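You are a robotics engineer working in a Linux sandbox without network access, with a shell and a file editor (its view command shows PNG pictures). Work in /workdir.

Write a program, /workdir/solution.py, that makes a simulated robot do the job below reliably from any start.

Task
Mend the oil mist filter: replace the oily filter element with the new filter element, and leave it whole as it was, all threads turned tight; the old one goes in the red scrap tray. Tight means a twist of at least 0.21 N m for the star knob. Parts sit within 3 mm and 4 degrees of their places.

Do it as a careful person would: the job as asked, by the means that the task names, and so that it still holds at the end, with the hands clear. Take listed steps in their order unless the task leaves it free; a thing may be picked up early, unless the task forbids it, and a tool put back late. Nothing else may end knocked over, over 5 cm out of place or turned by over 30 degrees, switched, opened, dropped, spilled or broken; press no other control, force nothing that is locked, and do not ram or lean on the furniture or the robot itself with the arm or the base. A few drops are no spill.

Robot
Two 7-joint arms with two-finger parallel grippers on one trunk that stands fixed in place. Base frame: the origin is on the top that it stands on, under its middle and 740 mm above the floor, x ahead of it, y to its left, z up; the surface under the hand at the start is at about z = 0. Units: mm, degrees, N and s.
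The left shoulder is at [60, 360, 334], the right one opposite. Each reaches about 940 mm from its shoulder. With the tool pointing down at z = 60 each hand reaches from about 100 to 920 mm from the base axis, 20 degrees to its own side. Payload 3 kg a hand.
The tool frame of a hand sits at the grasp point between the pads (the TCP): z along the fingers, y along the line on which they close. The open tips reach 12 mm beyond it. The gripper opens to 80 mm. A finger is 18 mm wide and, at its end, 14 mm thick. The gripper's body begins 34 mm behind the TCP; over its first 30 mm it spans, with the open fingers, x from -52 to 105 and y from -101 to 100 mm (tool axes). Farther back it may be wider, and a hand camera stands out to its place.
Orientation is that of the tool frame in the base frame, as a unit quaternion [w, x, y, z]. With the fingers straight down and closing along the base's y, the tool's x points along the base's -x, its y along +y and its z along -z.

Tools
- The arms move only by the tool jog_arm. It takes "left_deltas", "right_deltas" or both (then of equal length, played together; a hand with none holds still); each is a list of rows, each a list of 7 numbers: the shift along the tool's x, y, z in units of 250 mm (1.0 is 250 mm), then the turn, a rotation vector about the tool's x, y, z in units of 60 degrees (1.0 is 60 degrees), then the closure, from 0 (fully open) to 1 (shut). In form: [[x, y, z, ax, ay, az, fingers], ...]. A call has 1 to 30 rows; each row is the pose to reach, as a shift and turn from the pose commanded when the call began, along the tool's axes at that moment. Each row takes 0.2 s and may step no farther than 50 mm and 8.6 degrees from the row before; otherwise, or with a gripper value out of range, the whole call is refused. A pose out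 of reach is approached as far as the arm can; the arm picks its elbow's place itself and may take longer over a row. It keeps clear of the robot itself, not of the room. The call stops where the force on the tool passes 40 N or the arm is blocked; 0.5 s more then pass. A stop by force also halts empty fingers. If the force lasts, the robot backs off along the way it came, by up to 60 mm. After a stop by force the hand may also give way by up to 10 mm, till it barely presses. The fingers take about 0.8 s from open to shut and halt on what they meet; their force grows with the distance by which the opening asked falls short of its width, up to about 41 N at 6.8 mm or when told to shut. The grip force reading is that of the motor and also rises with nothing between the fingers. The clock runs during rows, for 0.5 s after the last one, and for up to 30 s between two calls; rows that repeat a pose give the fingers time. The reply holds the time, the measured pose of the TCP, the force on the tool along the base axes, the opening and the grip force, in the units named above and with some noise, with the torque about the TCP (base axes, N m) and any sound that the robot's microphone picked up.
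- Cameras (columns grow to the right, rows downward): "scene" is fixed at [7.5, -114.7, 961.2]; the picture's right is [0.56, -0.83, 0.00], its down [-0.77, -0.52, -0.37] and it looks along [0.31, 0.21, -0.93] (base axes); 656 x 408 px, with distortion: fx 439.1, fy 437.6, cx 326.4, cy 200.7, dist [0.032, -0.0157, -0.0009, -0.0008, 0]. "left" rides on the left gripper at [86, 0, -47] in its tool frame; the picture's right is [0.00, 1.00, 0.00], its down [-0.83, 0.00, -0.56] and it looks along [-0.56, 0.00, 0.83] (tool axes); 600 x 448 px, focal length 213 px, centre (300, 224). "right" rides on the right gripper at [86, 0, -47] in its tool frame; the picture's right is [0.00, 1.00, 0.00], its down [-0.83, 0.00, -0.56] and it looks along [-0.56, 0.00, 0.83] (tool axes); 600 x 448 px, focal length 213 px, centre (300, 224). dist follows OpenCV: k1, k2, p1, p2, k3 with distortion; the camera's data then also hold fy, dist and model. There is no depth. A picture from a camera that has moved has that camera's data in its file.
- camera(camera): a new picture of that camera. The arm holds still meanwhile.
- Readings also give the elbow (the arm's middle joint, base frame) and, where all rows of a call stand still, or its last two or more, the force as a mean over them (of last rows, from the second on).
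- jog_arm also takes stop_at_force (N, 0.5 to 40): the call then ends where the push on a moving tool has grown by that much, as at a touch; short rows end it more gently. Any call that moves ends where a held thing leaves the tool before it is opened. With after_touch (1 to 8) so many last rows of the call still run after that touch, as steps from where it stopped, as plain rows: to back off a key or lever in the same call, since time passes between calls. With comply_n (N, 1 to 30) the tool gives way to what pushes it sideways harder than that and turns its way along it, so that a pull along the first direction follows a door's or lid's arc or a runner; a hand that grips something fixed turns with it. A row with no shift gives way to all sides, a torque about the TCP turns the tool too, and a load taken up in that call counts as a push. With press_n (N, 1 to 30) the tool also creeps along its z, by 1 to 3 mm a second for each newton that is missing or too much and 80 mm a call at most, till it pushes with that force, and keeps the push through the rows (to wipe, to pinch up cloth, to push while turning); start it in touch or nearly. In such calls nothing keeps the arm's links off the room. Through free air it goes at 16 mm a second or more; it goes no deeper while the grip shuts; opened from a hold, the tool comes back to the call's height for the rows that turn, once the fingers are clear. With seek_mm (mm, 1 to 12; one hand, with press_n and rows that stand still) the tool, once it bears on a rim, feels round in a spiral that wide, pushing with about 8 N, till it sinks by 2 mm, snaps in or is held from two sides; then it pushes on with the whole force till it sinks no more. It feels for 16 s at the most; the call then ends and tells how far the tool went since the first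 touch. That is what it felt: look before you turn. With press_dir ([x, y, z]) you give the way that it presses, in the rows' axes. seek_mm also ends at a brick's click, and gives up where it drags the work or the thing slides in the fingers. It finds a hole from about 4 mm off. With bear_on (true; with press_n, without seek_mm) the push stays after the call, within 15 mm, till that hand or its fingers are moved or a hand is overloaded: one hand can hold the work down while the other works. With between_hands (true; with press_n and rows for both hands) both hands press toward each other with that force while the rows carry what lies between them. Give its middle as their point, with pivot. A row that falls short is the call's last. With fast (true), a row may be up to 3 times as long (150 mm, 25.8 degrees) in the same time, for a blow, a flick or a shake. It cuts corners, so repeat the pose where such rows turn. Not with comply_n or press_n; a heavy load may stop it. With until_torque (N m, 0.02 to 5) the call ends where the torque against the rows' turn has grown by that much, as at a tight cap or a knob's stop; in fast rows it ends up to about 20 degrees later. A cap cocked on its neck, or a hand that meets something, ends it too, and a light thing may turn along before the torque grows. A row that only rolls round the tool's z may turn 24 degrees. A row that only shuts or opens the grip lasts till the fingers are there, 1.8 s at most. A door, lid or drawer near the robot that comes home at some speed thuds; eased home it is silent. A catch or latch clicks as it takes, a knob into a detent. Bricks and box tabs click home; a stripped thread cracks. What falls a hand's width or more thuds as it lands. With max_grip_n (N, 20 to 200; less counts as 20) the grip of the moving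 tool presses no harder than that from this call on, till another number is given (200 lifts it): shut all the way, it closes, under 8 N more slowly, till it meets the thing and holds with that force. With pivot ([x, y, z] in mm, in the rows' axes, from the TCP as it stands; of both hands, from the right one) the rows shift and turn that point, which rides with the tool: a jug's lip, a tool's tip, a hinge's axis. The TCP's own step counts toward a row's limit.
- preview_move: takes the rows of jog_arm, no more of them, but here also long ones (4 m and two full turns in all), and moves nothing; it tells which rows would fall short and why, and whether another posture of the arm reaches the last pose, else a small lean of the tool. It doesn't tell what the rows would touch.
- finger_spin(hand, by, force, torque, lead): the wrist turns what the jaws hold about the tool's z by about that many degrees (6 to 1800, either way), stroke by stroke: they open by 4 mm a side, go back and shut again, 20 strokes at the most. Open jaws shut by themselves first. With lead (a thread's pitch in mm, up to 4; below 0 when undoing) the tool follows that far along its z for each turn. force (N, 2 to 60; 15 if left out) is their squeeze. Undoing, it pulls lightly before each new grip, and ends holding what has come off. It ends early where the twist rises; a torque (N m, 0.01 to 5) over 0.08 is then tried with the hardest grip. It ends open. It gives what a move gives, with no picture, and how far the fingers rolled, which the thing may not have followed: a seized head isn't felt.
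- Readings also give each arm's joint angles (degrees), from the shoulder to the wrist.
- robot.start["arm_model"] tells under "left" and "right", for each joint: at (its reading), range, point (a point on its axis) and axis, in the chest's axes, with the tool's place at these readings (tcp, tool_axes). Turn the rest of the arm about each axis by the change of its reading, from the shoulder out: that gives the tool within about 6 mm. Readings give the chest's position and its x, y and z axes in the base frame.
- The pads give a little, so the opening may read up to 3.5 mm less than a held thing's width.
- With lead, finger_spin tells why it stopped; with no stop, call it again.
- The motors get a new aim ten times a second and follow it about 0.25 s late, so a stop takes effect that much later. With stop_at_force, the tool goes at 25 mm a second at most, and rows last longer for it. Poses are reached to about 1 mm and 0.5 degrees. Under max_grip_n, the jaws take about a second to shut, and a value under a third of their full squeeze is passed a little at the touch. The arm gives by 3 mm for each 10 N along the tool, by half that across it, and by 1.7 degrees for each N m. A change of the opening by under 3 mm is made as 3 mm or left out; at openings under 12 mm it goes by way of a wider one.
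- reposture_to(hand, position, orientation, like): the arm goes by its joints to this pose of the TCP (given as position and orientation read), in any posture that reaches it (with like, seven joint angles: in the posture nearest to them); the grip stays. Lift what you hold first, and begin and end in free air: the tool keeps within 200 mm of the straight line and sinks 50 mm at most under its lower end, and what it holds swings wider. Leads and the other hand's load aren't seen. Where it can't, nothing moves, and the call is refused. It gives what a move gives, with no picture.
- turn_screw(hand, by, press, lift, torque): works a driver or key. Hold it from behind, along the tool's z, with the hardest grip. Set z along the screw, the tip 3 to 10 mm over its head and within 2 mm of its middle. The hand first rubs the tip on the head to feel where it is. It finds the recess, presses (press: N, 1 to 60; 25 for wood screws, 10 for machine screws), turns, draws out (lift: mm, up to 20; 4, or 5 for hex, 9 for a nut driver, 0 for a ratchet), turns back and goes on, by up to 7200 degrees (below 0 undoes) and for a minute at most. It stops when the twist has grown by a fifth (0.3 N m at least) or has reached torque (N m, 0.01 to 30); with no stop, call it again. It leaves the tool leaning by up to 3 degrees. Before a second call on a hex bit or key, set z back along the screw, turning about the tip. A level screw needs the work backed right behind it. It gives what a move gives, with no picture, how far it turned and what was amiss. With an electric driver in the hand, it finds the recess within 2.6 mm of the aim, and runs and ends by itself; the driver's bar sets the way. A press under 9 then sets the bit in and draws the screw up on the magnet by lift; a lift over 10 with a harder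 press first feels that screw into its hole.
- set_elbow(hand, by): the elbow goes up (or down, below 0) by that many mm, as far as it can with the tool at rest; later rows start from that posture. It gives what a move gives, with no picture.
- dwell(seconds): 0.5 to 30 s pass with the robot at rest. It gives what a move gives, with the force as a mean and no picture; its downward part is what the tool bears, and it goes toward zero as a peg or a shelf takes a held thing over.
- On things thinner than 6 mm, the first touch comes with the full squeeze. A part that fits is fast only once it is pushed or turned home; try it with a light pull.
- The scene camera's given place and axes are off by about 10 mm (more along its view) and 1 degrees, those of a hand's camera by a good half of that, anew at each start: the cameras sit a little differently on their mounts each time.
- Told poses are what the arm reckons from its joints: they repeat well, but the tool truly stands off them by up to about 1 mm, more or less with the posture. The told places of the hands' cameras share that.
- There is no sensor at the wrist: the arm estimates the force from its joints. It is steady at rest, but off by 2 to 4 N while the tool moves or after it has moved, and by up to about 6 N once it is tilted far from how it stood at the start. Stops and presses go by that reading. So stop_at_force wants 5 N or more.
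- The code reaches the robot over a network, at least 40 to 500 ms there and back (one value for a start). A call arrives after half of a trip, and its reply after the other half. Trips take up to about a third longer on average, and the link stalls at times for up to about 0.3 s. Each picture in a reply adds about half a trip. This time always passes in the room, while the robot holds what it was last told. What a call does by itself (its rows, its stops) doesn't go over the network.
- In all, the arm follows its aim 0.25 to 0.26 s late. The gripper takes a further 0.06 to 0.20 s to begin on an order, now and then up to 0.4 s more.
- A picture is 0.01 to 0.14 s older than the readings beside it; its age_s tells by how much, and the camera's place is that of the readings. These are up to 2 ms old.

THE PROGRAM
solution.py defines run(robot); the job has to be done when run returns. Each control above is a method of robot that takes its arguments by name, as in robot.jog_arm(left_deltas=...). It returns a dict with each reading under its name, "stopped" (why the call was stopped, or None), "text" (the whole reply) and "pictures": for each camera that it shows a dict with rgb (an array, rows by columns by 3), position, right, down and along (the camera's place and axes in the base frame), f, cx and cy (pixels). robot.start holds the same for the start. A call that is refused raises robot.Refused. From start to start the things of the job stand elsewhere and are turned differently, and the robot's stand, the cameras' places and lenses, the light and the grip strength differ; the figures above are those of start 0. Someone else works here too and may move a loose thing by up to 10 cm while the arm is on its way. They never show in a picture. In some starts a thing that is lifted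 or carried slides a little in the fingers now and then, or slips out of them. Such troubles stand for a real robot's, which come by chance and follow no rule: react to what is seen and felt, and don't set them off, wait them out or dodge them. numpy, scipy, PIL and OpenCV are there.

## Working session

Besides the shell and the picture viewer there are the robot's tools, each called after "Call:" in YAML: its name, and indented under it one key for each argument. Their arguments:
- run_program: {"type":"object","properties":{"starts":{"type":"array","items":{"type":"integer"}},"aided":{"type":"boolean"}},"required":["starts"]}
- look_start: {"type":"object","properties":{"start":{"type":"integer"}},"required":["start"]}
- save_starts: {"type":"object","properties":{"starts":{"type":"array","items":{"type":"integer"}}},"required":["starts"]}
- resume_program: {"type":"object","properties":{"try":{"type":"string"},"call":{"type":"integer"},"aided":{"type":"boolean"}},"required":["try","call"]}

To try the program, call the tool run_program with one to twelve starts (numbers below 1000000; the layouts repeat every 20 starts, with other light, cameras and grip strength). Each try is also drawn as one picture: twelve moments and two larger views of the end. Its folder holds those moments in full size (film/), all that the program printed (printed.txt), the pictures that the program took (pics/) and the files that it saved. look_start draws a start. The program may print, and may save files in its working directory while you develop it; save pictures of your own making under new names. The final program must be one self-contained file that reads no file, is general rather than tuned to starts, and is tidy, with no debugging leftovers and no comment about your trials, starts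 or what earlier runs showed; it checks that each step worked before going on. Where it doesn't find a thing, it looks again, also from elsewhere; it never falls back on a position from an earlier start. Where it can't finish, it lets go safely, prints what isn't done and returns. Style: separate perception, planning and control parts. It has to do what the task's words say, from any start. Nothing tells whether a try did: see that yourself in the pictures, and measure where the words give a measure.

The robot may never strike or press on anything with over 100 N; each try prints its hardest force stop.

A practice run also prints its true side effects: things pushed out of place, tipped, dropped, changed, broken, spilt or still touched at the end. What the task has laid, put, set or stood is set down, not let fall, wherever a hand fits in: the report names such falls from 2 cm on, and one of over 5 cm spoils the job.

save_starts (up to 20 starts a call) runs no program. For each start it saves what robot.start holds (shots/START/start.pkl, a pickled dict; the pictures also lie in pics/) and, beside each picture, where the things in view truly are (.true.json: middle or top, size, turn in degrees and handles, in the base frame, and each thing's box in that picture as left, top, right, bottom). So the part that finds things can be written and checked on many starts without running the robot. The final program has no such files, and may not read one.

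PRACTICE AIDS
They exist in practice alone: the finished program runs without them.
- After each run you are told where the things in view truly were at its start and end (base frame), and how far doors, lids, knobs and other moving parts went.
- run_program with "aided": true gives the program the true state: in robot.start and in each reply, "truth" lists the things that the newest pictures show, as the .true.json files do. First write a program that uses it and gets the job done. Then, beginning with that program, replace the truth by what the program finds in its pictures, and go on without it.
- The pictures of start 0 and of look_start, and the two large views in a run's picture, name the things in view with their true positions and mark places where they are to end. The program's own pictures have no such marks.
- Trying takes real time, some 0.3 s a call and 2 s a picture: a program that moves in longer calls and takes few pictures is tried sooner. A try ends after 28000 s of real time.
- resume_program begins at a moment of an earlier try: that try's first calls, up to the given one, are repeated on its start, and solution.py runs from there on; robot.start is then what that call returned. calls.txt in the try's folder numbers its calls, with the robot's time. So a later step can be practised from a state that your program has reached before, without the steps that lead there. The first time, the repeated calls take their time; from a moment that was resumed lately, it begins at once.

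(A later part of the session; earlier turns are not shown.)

Call:
run_program:
  starts: [110,111,112,113,114,115,116,117,118,119]

```text
start 110: the program ran to its end; ended at 770 s after 411 calls; force stops 0; side effects: none; picture: runs/038_start110/film.png
truly, at the start (base frame, mm): new filter element middle [311.0, 206.0, 28.0], turned 84.0 degrees; pressure disc middle [310.0, 50.0, 95.0], turned -90.0 degrees; filter dome middle [310.0, 50.0, 72.0], turned -90.0 degrees; star knob middle [310.0, 50.0, 122.0], turned -90.0 degrees; oily filter element middle [310.0, 50.0, 62.0], turned -90.0 degrees; tray top [272.0, -182.0, 4.0], turned -71.0 degrees; filter leaflet middle [524.0, 158.0, 133.0], turned -93.0 degrees
truly, at the end (base frame, mm): new filter element middle [311.0, 51.0, 62.0], turned 97.0 degrees; pressure disc middle [310.0, 51.0, 95.0], turned -89.0 degrees; filter dome middle [311.0, 50.0, 72.0], turned -85.0 degrees; star knob middle [310.0, 50.0, 122.0], turned -132.0 degrees; oily filter element middle [275.0, -183.0, 32.0], turned -107.0 degrees; tray top [272.0, -182.0, 4.0], turned -71.0 degrees; filter leaflet middle [524.0, 158.0, 133.0], turned -93.0 degrees; red scrap tray middle [272.0, -182.0, 14.0], turned -71.0 degrees
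The filter has its new element and is tight; the oily element is in the scrap tray.

start 111: the program ran to its end; ended at 895 s after 513 calls; force stops 0; side effects: none; picture: runs/038_start111/film.png
truly, at the start (base frame, mm): pressure disc middle [310.0, 50.0, 95.0], turned -90.0 degrees; filter dome middle [310.0, 50.0, 72.0], turned -90.0 degrees; star knob middle [310.0, 50.0, 122.0], turned -90.0 degrees; oily filter element middle [310.0, 50.0, 62.0], turned -90.0 degrees; tray top [354.0, -164.0, 4.0], turned -116.0 degrees; filter leaflet middle [604.0, 108.0, 133.0], turned -87.0 degrees; red scrap tray middle [354.0, -164.0, 14.0], turned -116.0 degrees; yellow sensor middle [420.0, -482.0, 46.0], turned -90.0 degrees; sensor stand middle [420.0, -510.0, 11.0], turned -90.0 degrees
truly, at the end (base frame, mm): new filter element middle [310.0, 50.0, 62.0], turned -109.0 degrees; pressure disc middle [310.0, 50.0, 95.0], turned -91.0 degrees; filter dome middle [310.0, 51.0, 72.0], turned -88.0 degrees; star knob middle [310.0, 50.0, 122.0], turned 135.0 degrees; oily filter element middle [357.0, -162.0, 32.0], turned -115.0 degrees; tray top [354.0, -164.0, 4.0], turned -116.0 degrees; filter leaflet middle [604.0, 108.0, 133.0], turned -87.0 degrees; red scrap tray middle [354.0, -164.0, 14.0], turned -116.0 degrees
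The new element: it slipped out of the fingers.
The pressure disc: it is not where it was expected.
The filter has its new element and is tight; the oily element is in the scrap tray.

start 112: the program ran to its end; ended at 880 s after 473 calls; force stops 0; side effects: none; picture: runs/038_start112/film.png
truly, at the start (base frame, mm): new filter element middle [279.0, 225.0, 28.0], turned 133.0 degrees; pressure disc middle [310.0, 0.0, 95.0], turned -90.0 degrees; filter dome middle [310.0, 0.0, 72.0], turned -90.0 degrees; star knob middle [310.0, 0.0, 122.0], turned -90.0 degrees; oily filter element middle [310.0, 0.0, 62.0], turned -90.0 degrees; filter leaflet middle [581.0, -80.0, 133.0], turned -103.0 degrees
truly, at the end (base frame, mm): new filter element middle [310.0, 0.0, 62.0], turned 113.0 degrees; pressure disc middle [310.0, 1.0, 95.0], turned -92.0 degrees; filter dome middle [310.0, 1.0, 72.0], turned 15.0 degrees; star knob middle [310.0, 0.0, 122.0], turned 105.0 degrees; oily filter element middle [270.0, -209.0, 32.0], turned -104.0 degrees; tray top [268.0, -211.0, 4.0], turned -78.0 degrees; filter leaflet middle [581.0, -80.0, 133.0], turned -103.0 degrees; red scrap tray middle [268.0, -211.0, 14.0], turned -78.0 degrees
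The dome: the fingers did not close on it as they should.
The filter has its new element and is tight; the oily element is in the scrap tray.

start 113: the program ran to its end; ended at 678 s after 387 calls; force stops 0; side effects: none; picture: runs/038_start113/film.png
truly, at the start (base frame, mm): new filter element middle [152.0, 116.0, 28.0], turned 7.0 degrees; filter dome middle [260.0, 100.0, 72.0], turned -90.0 degrees; star knob middle [260.0, 100.0, 122.0], turned -90.0 degrees; oily filter element middle [260.0, 100.0, 62.0], turned -90.0 degrees; tray top [272.0, -139.0, 4.0], turned -85.0 degrees; filter leaflet middle [483.0, -38.0, 133.0], turned -93.0 degrees; red scrap tray middle [272.0, -139.0, 14.0], turned -85.0 degrees
truly, at the end (base frame, mm): new filter element middle [260.0, 100.0, 62.0], turned -17.0 degrees; pressure disc middle [260.0, 100.0, 95.0], turned -106.0 degrees; filter dome middle [261.0, 101.0, 72.0], turned -87.0 degrees; star knob middle [260.0, 100.0, 122.0], turned 115.0 degrees; oily filter element middle [287.0, -138.0, 32.0], turned 163.0 degrees; tray top [272.0, -139.0, 4.0], turned -85.0 degrees; filter leaflet middle [483.0, -38.0, 133.0], turned -93.0 degrees; red scrap tray middle [272.0, -139.0, 14.0], turned -85.0 degrees
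The filter has its new element and is tight; the oily element is in the scrap tray.

start 114: the program ran to its end; ended at 790 s after 458 calls; force stops 0; side effects: none; picture: runs/038_start114/film.png
truly, at the start (base frame, mm): new filter element middle [130.0, 67.0, 28.0], turned -55.0 degrees; filter dome middle [260.0, -50.0, 72.0], turned -90.0 degrees; star knob middle [260.0, -50.0, 122.0], turned -90.0 degrees; oily filter element middle [260.0, -50.0, 62.0], turned -90.0 degrees; tray top [196.0, -245.0, 4.0], turned -81.0 degrees; filter leaflet middle [453.0, -45.0, 133.0], turned -93.0 degrees
truly, at the end (base frame, mm): new filter element middle [260.0, -50.0, 62.0], turned -34.0 degrees; filter dome middle [260.0, -49.0, 72.0], turned -89.0 degrees; star knob middle [260.0, -50.0, 122.0], turned -7.0 degrees; oily filter element middle [207.0, -230.0, 32.0], turned -102.0 degrees; tray top [196.0, -245.0, 4.0], turned -81.0 degrees; filter leaflet middle [453.0, -45.0, 133.0], turned -93.0 degrees; red scrap tray middle [196.0, -245.0, 14.0], turned -81.0 degrees
The filter has its new element and is tight; the oily element is in the scrap tray.

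start 115: the program ran to its end; ended at 727 s after 395 calls; force stops 0; side effects: none; picture: runs/038_start115/film.png
truly, at the start (base frame, mm): new filter element middle [342.0, 266.0, 28.0], turned -14.0 degrees; pressure disc middle [310.0, 100.0, 95.0], turned -90.0 degrees; filter dome middle [310.0, 100.0, 72.0], turned -90.0 degrees; star knob middle [310.0, 100.0, 122.0], turned -90.0 degrees; oily filter element middle [310.0, 100.0, 62.0], turned -90.0 degrees; tray top [205.0, -93.0, 4.0], turned -122.0 degrees; filter leaflet middle [536.0, -13.0, 133.0], turned -72.0 degrees
truly, at the end (base frame, mm): new filter element middle [310.0, 100.0, 62.0], turned -12.0 degrees; pressure disc middle [310.0, 100.0, 95.0], turned -93.0 degrees; filter dome middle [310.0, 100.0, 72.0], turned -83.0 degrees; star knob middle [310.0, 100.0, 122.0], turned 103.0 degrees; oily filter element middle [215.0, -71.0, 32.0], turned -90.0 degrees; tray top [205.0, -93.0, 4.0], turned -122.0 degrees; filter leaflet middle [536.0, -13.0, 133.0], turned -72.0 degrees; red scrap tray middle [205.0, -93.0, 14.0], turned -122.0 degrees
The filter has its new element and is tight; the oily element is in the scrap tray.

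start 116: the program ran to its end; ended at 821 s after 443 calls; force stops 0; side effects: none; picture: runs/038_start116/film.png
truly, at the start (base frame, mm): new filter element middle [452.0, 185.0, 28.0], turned -118.0 degrees; pressure disc middle [310.0, -50.0, 95.0], turned -90.0 degrees; filter dome middle [310.0, -50.0, 72.0], turned -90.0 degrees; star knob middle [310.0, -50.0, 122.0], turned -90.0 degrees; oily filter element middle [310.0, -50.0, 62.0], turned -90.0 degrees; tray top [220.0, -186.0, 4.0], turned -58.0 degrees; filter leaflet middle [525.0, -116.0, 133.0], turned -77.0 degrees; yellow sensor middle [420.0, -582.0, 46.0], turned -90.0 degrees
truly, at the end (base frame, mm): new filter element middle [310.0, -50.0, 62.0], turned -147.0 degrees; pressure disc middle [310.0, -49.0, 95.0], turned -52.0 degrees; filter dome middle [311.0, -50.0, 72.0], turned -77.0 degrees; star knob middle [310.0, -50.0, 122.0], turned 81.0 degrees; oily filter element middle [219.0, -186.0, 32.0], turned -105.0 degrees; tray top [220.0, -186.0, 4.0], turned -58.0 degrees; filter leaflet middle [525.0, -116.0, 133.0], turned -77.0 degrees; red scrap tray middle [220.0, -186.0, 14.0], turned -58.0 degrees; yellow sensor middle [420.0, -582.0, 46.0], turned -90.0 degrees; adapter flange middle [335.0, -525.0, 15.0], turned -90.0 degrees; vent stopper middle [420.0, -642.0, 24.0], turned -90.0 degrees; sensor stand middle [420.0, -610.0, 11.0], turned -90.0 degrees; centring ring middle [245.0, -530.0, 5.0], turned -90.0 degrees
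The filter has its new element and is tight; the oily element is in the scrap tray.

start 117: the program ran to its end; ended at 679 s after 400 calls; force stops 0; side effects: none; picture: runs/038_start117/film.png
truly, at the start (base frame, mm): new filter element middle [240.0, 143.0, 28.0], turned -111.0 degrees; pressure disc middle [310.0, 50.0, 95.0], turned -90.0 degrees; filter dome middle [310.0, 50.0, 72.0], turned -90.0 degrees; star knob middle [310.0, 50.0, 122.0], turned -90.0 degrees; oily filter element middle [310.0, 50.0, 62.0], turned -90.0 degrees; tray top [230.0, -125.0, 4.0], turned -92.0 degrees; filter leaflet middle [551.0, -83.0, 133.0], turned -93.0 degrees
truly, at the end (base frame, mm): new filter element middle [310.0, 51.0, 62.0], turned -98.0 degrees; pressure disc middle [310.0, 50.0, 95.0], turned -97.0 degrees; filter dome middle [310.0, 51.0, 72.0], turned -91.0 degrees; star knob middle [310.0, 50.0, 122.0], turned 112.0 degrees; oily filter element middle [249.0, -101.0, 32.0], turned -95.0 degrees; tray top [230.0, -125.0, 4.0], turned -92.0 degrees; filter leaflet middle [551.0, -83.0, 133.0], turned -93.0 degrees; red scrap tray middle [230.0, -125.0, 14.0], turned -92.0 degrees
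The filter has its new element and is tight; the oily element is in the scrap tray.

start 118: the program ran to its end; ended at 728 s after 412 calls; force stops 0; side effects: none; picture: runs/038_start118/film.png
truly, at the start (base frame, mm): new filter element middle [230.0, 82.0, 28.0], turned 135.0 degrees; filter dome middle [210.0, -50.0, 72.0], turned -90.0 degrees; star knob middle [210.0, -50.0, 122.0], turned -90.0 degrees; oily filter element middle [210.0, -50.0, 62.0], turned -90.0 degrees; tray top [72.0, -161.0, 4.0], turned -89.0 degrees; filter leaflet middle [473.0, 18.0, 133.0], turned -81.0 degrees; yellow sensor middle [320.0, -582.0, 46.0], turned -90.0 degrees; sensor stand middle [320.0, -610.0, 11.0], turned -90.0 degrees; vent stopper middle [320.0, -642.0, 24.0], turned -90.0 degrees
truly, at the end (base frame, mm): new filter element middle [210.0, -50.0, 62.0], turned 80.0 degrees; pressure disc middle [211.0, -50.0, 95.0], turned -166.0 degrees; filter dome middle [210.0, -49.0, 72.0], turned -83.0 degrees; star knob middle [210.0, -50.0, 122.0], turned 119.0 degrees; oily filter element middle [76.0, -162.0, 32.0], turned -93.0 degrees; tray top [72.0, -161.0, 4.0], turned -89.0 degrees; filter leaflet middle [473.0, 18.0, 133.0], turned -81.0 degrees; red scrap tray middle [72.0, -161.0, 14.0], turned -89.0 degrees
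The filter has its new element and is tight; the oily element is in the scrap tray.

start 119: the program ran to its end; ended at 830 s after 410 calls; force stops 0; side effects: none; picture: runs/038_start119/film.png
truly, at the start (base frame, mm): new filter element middle [220.0, 158.0, 28.0], turned 49.0 degrees; pressure disc middle [310.0, 50.0, 95.0], turned -90.0 degrees; filter dome middle [310.0, 50.0, 72.0], turned -90.0 degrees; star knob middle [310.0, 50.0, 122.0], turned -90.0 degrees; oily filter element middle [310.0, 50.0, 62.0], turned -90.0 degrees; tray top [181.0, -93.0, 4.0], turned -68.0 degrees; filter leaflet middle [552.0, 153.0, 133.0], turned -71.0 degrees
truly, at the end (base frame, mm): new filter element middle [310.0, 50.0, 62.0], turned 33.0 degrees; pressure disc middle [310.0, 50.0, 95.0], turned -89.0 degrees; filter dome middle [310.0, 51.0, 72.0], turned -84.0 degrees; star knob middle [310.0, 50.0, 122.0], turned 102.0 degrees; oily filter element middle [187.0, -65.0, 32.0], turned -82.0 degrees; tray top [181.0, -93.0, 4.0], turned -68.0 degrees; filter leaflet middle [552.0, 153.0, 133.0], turned -71.0 degrees; red scrap tray middle [181.0, -93.0, 14.0], turned -68.0 degrees
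The filter has its new element and is tight; the oily element is in the scrap tray.
```

```bash
cd /workdir && cmp solution.py final_v2.py && echo same && wc -l solution.py && ls && ls -d tries/* 2>/dev/null | tail -15
```

```text
same
1503 solution.py
b4.py
build.sh
cal.pkl
cal2.pkl
cal3.pkl
dev.py
dev2.py
dev3.py
dev4.py
e1.py
e2.py
e3.py
e4.py
e5.py
ed.py
eng.py
final_v1.py
final_v2.py
g0.py
g1.py
lg.sh
lib0.py
mont.py
old_hand.py
p0.py
p1.py
p10.py
p2.py
p3.py
p4.py
p5.py
p6.py
p7.py
p8.py
p9.py
pics
q1.py
q2.py
q3.py
q4.py
q5.py
q6.py
q7.py
q8.py
q9.py
runs
shots
solution.py
src
src_bak7
start0
t1.py
t2.py
t3.py
t4.py
tight.py
tight2.py
v
x1.py
```

```bash
cd /workdir && ls -d runs/038* && ls runs/038_start111 runs/038_start112 && cat runs/038_start111/printed.txt && echo ---- && cat runs/038_start112/printed.txt; echo ----; cat tight2.py; tail -3 runs/038_start111/calls.txt; tail -3 runs/038_start112/calls.txt
```

```text
runs/038_start110
runs/038_start111
runs/038_start112
runs/038_start113
runs/038_start114
runs/038_start115
runs/038_start116
runs/038_start117
runs/038_start118
runs/038_start119
runs/038_start111:
calls.txt
film
film.png
pics
printed.txt
solution.py

runs/038_start112:
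calls.txt
film
film.png
pics
printed.txt
solution.py
The new element: it slipped out of the fingers.
The pressure disc: it is not where it was expected.
The filter has its new element and is tight; the oily element is in the scrap tray.
----
The dome: the fingers did not close on it as they should.
The filter has its new element and is tight; the oily element is in the scrap tray.
----
import numpy as np
from scipy.spatial.transform import Rotation as R
def run(robot):
    s=robot.start;h='right' if abs(s['right_position'][2]-300)<10 else 'left'
    J=lambda rows,**k: robot.jog_arm(**{h+'_deltas':rows},**k)
    def yaw(r):
        w,x,y,z=r[h+'_orientation'];m=R.from_quat([x,y,z,w]).as_matrix();return np.degrees(np.arctan2(m[1,1],m[0,1]))
    def knob():
        return [t['yaw'] for t in robot.camera(camera=h)['truth'] if t['name']=='star knob'][0]
    d=s[h+'_position'][2]-128.5
    J([[0,0,d*k/14/250,0,0,0,0.3] for k in [*range(1,15),14,14]]);k0=knob()
    J([[0]*6+[1]]*3,max_grip_n=20);r=J([[0]*6+[1]]*3,max_grip_n=200);y0=yaw(r);rows=[];cmd=0
    for p in range(3):
        n=70 if p==0 else 80
        J([[0,0,0,0,0,-n*k/10/60,1] for k in [*range(1,11),10]]);cmd-=n;a=knob()-k0
        for i in range(80):
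            r=J([[0,0,0,0,0,1/60,1]]*2);cmd+=1
            went=(y0-yaw(r)+180)%360-180
            rows.append((went,r[h+'_moment'][2],(cmd-went)/1.7))
        print('pass',p,'knob from',a,'to',knob()-k0,'hand',round(went,1))
    a=np.array(rows);np.save('curve.npy',a)
    for lo in range(-70,10,10):
        m=(a[:,0]>=lo)&(a[:,0]<lo+10);print(lo+5,a[m,1:].mean(0).round(2),(a[m,1].std()/m.sum()**.5).round(2))
    J([[0]*6+[0.3]]*4)
511 891.1 s camera
512 892.6 s jog_arm
513 895.2 s jog_arm
471 875.6 s camera
472 877.1 s jog_arm
473 879.9 s jog_arm
```

View /workdir/runs/038_start111/film.png

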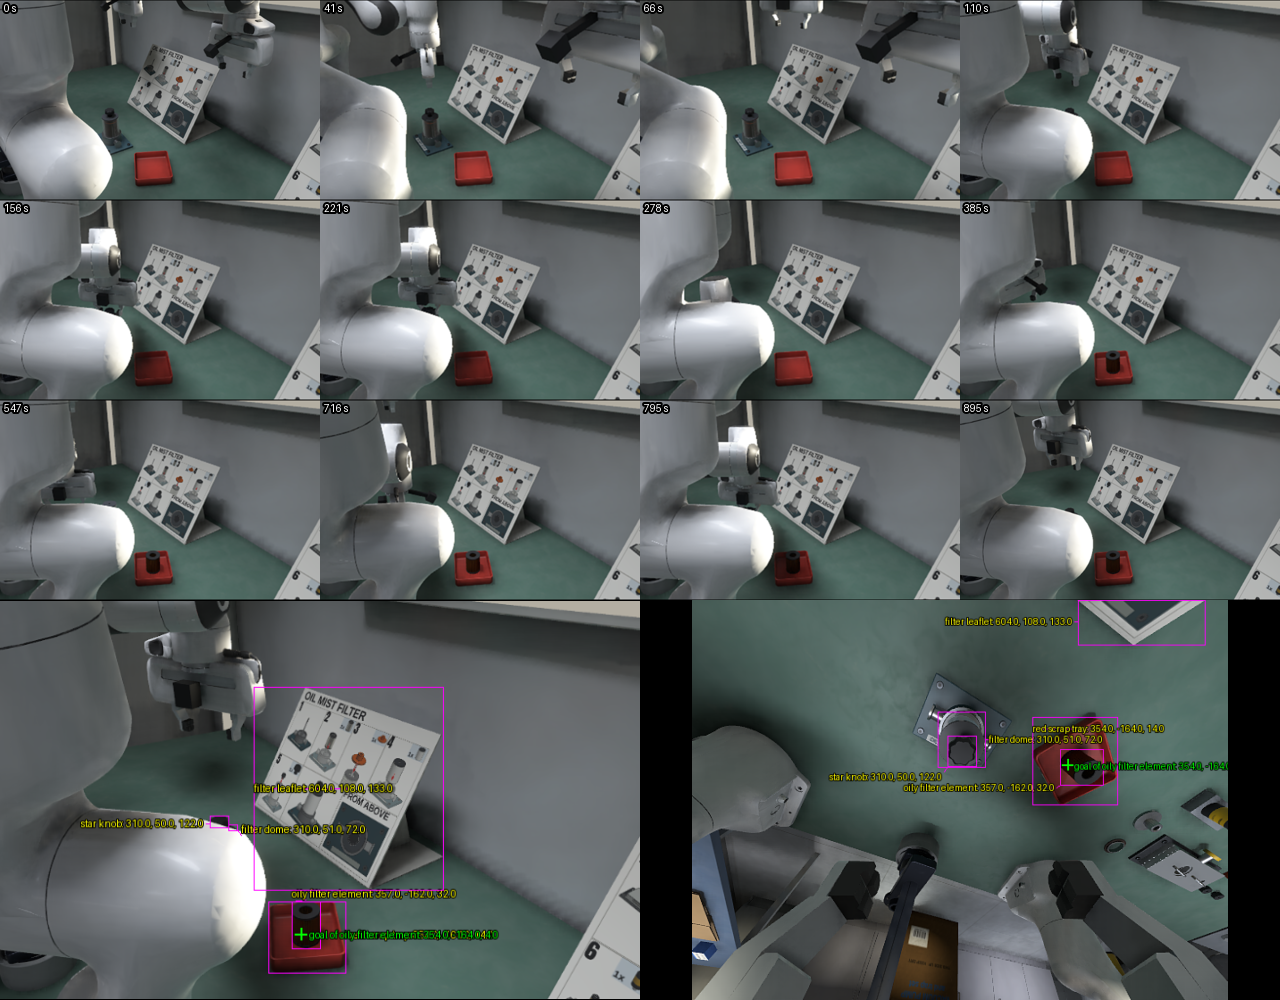

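View /workdir/runs/038_start112/film.png

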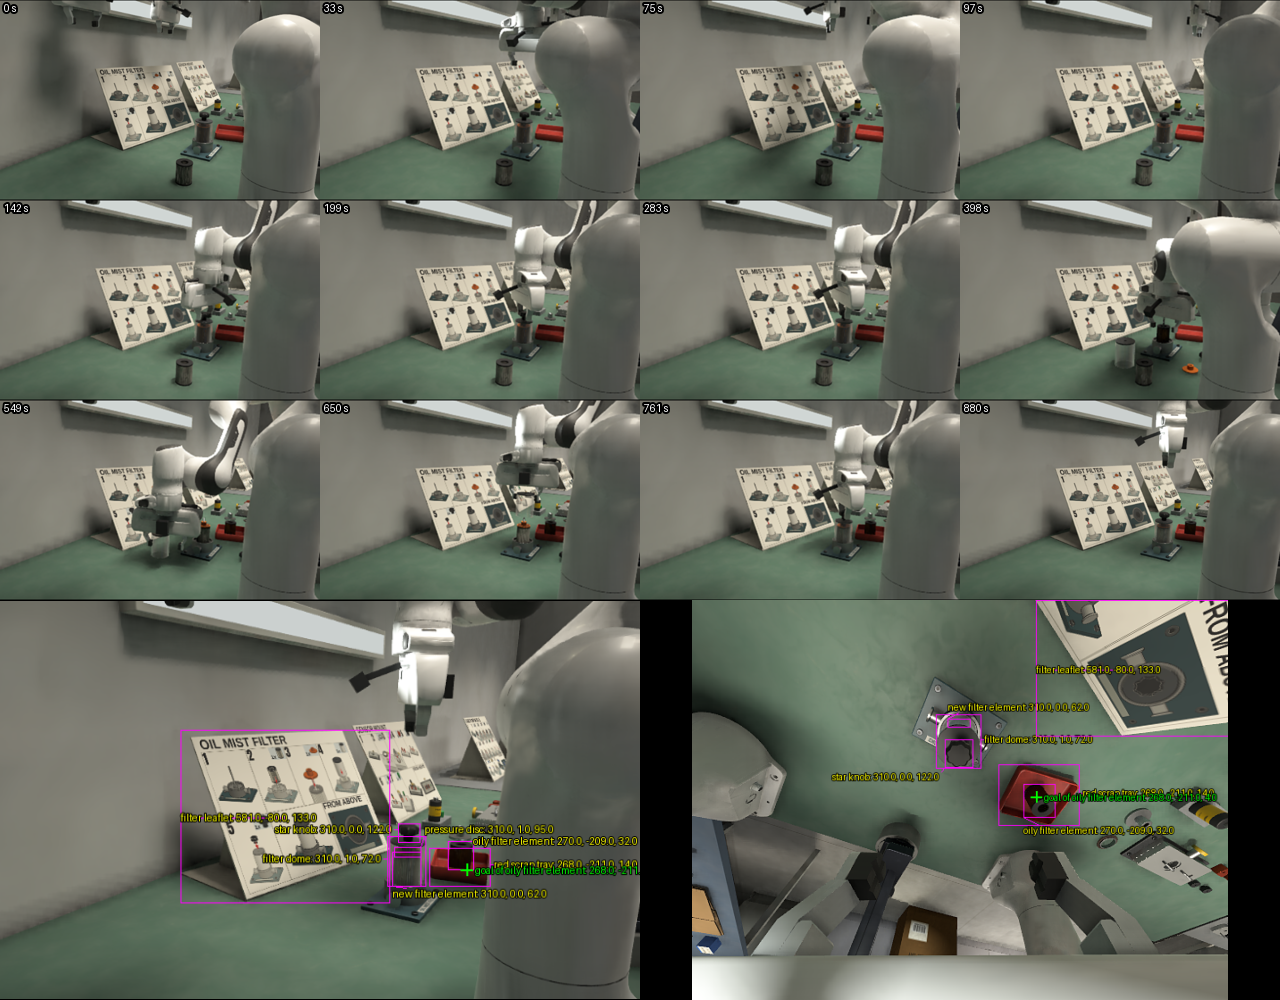

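```bash
cd /workdir; ls runs | tail -30
```

```text
031_start47
031_start55
031_start59
032_start48
032_start49
032_start57
033_start100
033_start101
033_start102
033_start103
033_start104
033_start105
033_start106
033_start107
033_start108
033_start109
034_start108
035_start106
036_start108
037_start106
038_start110
038_start111
038_start112
038_start113
038_start114
038_start115
038_start116
038_start117
038_start118
038_start119
```

```bash
cd /workdir && cp tight2.py solution.py && cat runs/036_start108/printed.txt runs/037_start106/printed.txt
```

```text
pass 0 knob from 67.0 to -7.0 hand 9.1
pass 1 knob from 67.0 to -7.0 hand 9.2
pass 2 knob from 67.0 to -7.0 hand 9.1
-65 [ 0.   -0.09] 0.01
-55 [ 0.04 -0.07] 0.01
-45 [0.05 0.  ] 0.01
-35 [0.09 0.02] 0.02
-25 [0.16 0.1 ] 0.01
-15 [0.28 0.19] 0.02
-5 [0.33 0.33] 0.02
5 [0.46 0.46] 0.02
pass 0 knob from 69.0 to -4.0 hand 9.4
pass 1 knob from 75.0 to 1.0 hand 9.4
pass 2 knob from 81.0 to 8.0 hand 9.6
-65 [-0.03  0.14] 0.02
-55 [-0.02  0.14] 0.02
-45 [0.06 0.16] 0.02
-35 [0.12 0.15] 0.02
-25 [0.06 0.13] 0.01
-15 [0.12 0.21] 0.03
-5 [0.13 0.22] 0.03
5 [0.3  0.32] 0.02
```

Call:
resume_program:
  try: "038_start111"
  call: 513
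  aided: true

```text
start 111: the program ran to its end; ended at 1151 s after 254 calls; force stops 0; side effects: none; picture: runs/039_start111/film.png
truly, at the start (base frame, mm): pressure disc middle [310.0, 50.0, 95.0], turned -90.0 degrees; filter dome middle [310.0, 50.0, 72.0], turned -90.0 degrees; star knob middle [310.0, 50.0, 122.0], turned -90.0 degrees; oily filter element middle [310.0, 50.0, 62.0], turned -90.0 degrees; tray top [354.0, -164.0, 4.0], turned -116.0 degrees; filter leaflet middle [604.0, 108.0, 133.0], turned -87.0 degrees; red scrap tray middle [354.0, -164.0, 14.0], turned -116.0 degrees; yellow sensor middle [420.0, -482.0, 46.0], turned -90.0 degrees; sensor stand middle [420.0, -510.0, 11.0], turned -90.0 degrees
truly, at the end (base frame, mm): new filter element middle [310.0, 50.0, 62.0], turned -109.0 degrees; pressure disc middle [310.0, 50.0, 95.0], turned -91.0 degrees; filter dome middle [310.0, 51.0, 72.0], turned -88.0 degrees; star knob middle [310.0, 50.0, 122.0], turned 129.0 degrees; oily filter element middle [357.0, -162.0, 32.0], turned -115.0 degrees; tray top [354.0, -164.0, 4.0], turned -116.0 degrees; red scrap tray middle [354.0, -164.0, 14.0], turned -116.0 degrees; filter leaflet middle [604.0, 108.0, 133.0], turned -87.0 degrees
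pass 0 knob from -290.0 to -6.0 hand 9.0
pass 1 knob from -291.0 to -6.0 hand 8.9
pass 2 knob from -291.0 to -6.0 hand 9.0
-65 [0.04 0.12] 0.01
-55 [-0.    0.12] 0.01
-45 [0.07 0.21] 0.01
-35 [0.13 0.23] 0.01
-25 [0.14 0.26] 0.02
-15 [0.19 0.34] 0.02
-5 [0.3  0.44] 0.03
5 [0.38 0.56] 0.02
```

Call:
resume_program:
  try: "038_start112"
  call: 473
  aided: true

```text
start 112: the program ran to its end; ended at 1170 s after 254 calls; force stops 0; side effects: none; picture: runs/040_start112/film.png
truly, at the start (base frame, mm): new filter element middle [279.0, 225.0, 28.0], turned 133.0 degrees; pressure disc middle [310.0, 0.0, 95.0], turned -90.0 degrees; filter dome middle [310.0, 0.0, 72.0], turned -90.0 degrees; star knob middle [310.0, 0.0, 122.0], turned -90.0 degrees; oily filter element middle [310.0, 0.0, 62.0], turned -90.0 degrees; filter leaflet middle [581.0, -80.0, 133.0], turned -103.0 degrees
truly, at the end (base frame, mm): new filter element middle [310.0, 0.0, 62.0], turned 113.0 degrees; pressure disc middle [310.0, 1.0, 95.0], turned -92.0 degrees; filter dome middle [310.0, 1.0, 72.0], turned 15.0 degrees; star knob middle [310.0, 0.0, 122.0], turned 101.0 degrees; oily filter element middle [270.0, -209.0, 32.0], turned -104.0 degrees; tray top [268.0, -211.0, 4.0], turned -78.0 degrees; red scrap tray middle [268.0, -211.0, 14.0], turned -78.0 degrees; filter leaflet middle [581.0, -80.0, 133.0], turned -103.0 degrees
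pass 0 knob from 69.0 to -4.0 hand 9.5
pass 1 knob from 69.0 to -4.0 hand 9.5
pass 2 knob from 69.0 to -4.0 hand 9.3
-65 [0.02 0.04] 0.01
-55 [0.04 0.04] 0.01
-45 [0.04 0.03] 0.02
-35 [0.04 0.04] 0.02
-25 [0.09 0.11] 0.03
-15 [0.18 0.22] 0.02
-5 [0.25 0.3 ] 0.03
5 [0.3  0.39] 0.03
```

```bash
cd /workdir && cp final_v2.py solution.py && cmp solution.py runs/038_start119/solution.py && echo "identical to the program of the last ten tries" && python -m py_compile solution.py && grep -nE "truth|open\(|pickle|np\.save|np\.load|imwrite|imread" solution.py; sed -n 1,30p solution.py
```

```text
identical to the program of the last ten tries
"""Mends the oil mist filter: swaps its element, builds it up again and tightens the star knob.

Perception fits outline models to the pictures of the hand cameras, planning keeps the hand
clear of a height map of the table, and control checks each step by sight and by touch.
Units are mm, degrees, N and N m; a stance is a tool pose as (x, y, z, yaw, pitch).
"""
from contextlib import suppress
from dataclasses import dataclass, replace
from functools import cached_property, partial
from itertools import product

import cv2
import numpy as np
from scipy import ndimage
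from scipy.spatial.transform import Rotation


# ---------------------------------------------------------------------------------- geometry

def frame(position=(0, 0, 0), axes=np.eye(3)):
    matrix = np.eye(4)
    matrix[:3, :3], matrix[:3, 3] = axes, position
    return matrix


def inverse(pose):
    return frame(-pose[:3, 3] @ pose[:3, :3], pose[:3, :3].T)


def moved(pose, points):
```

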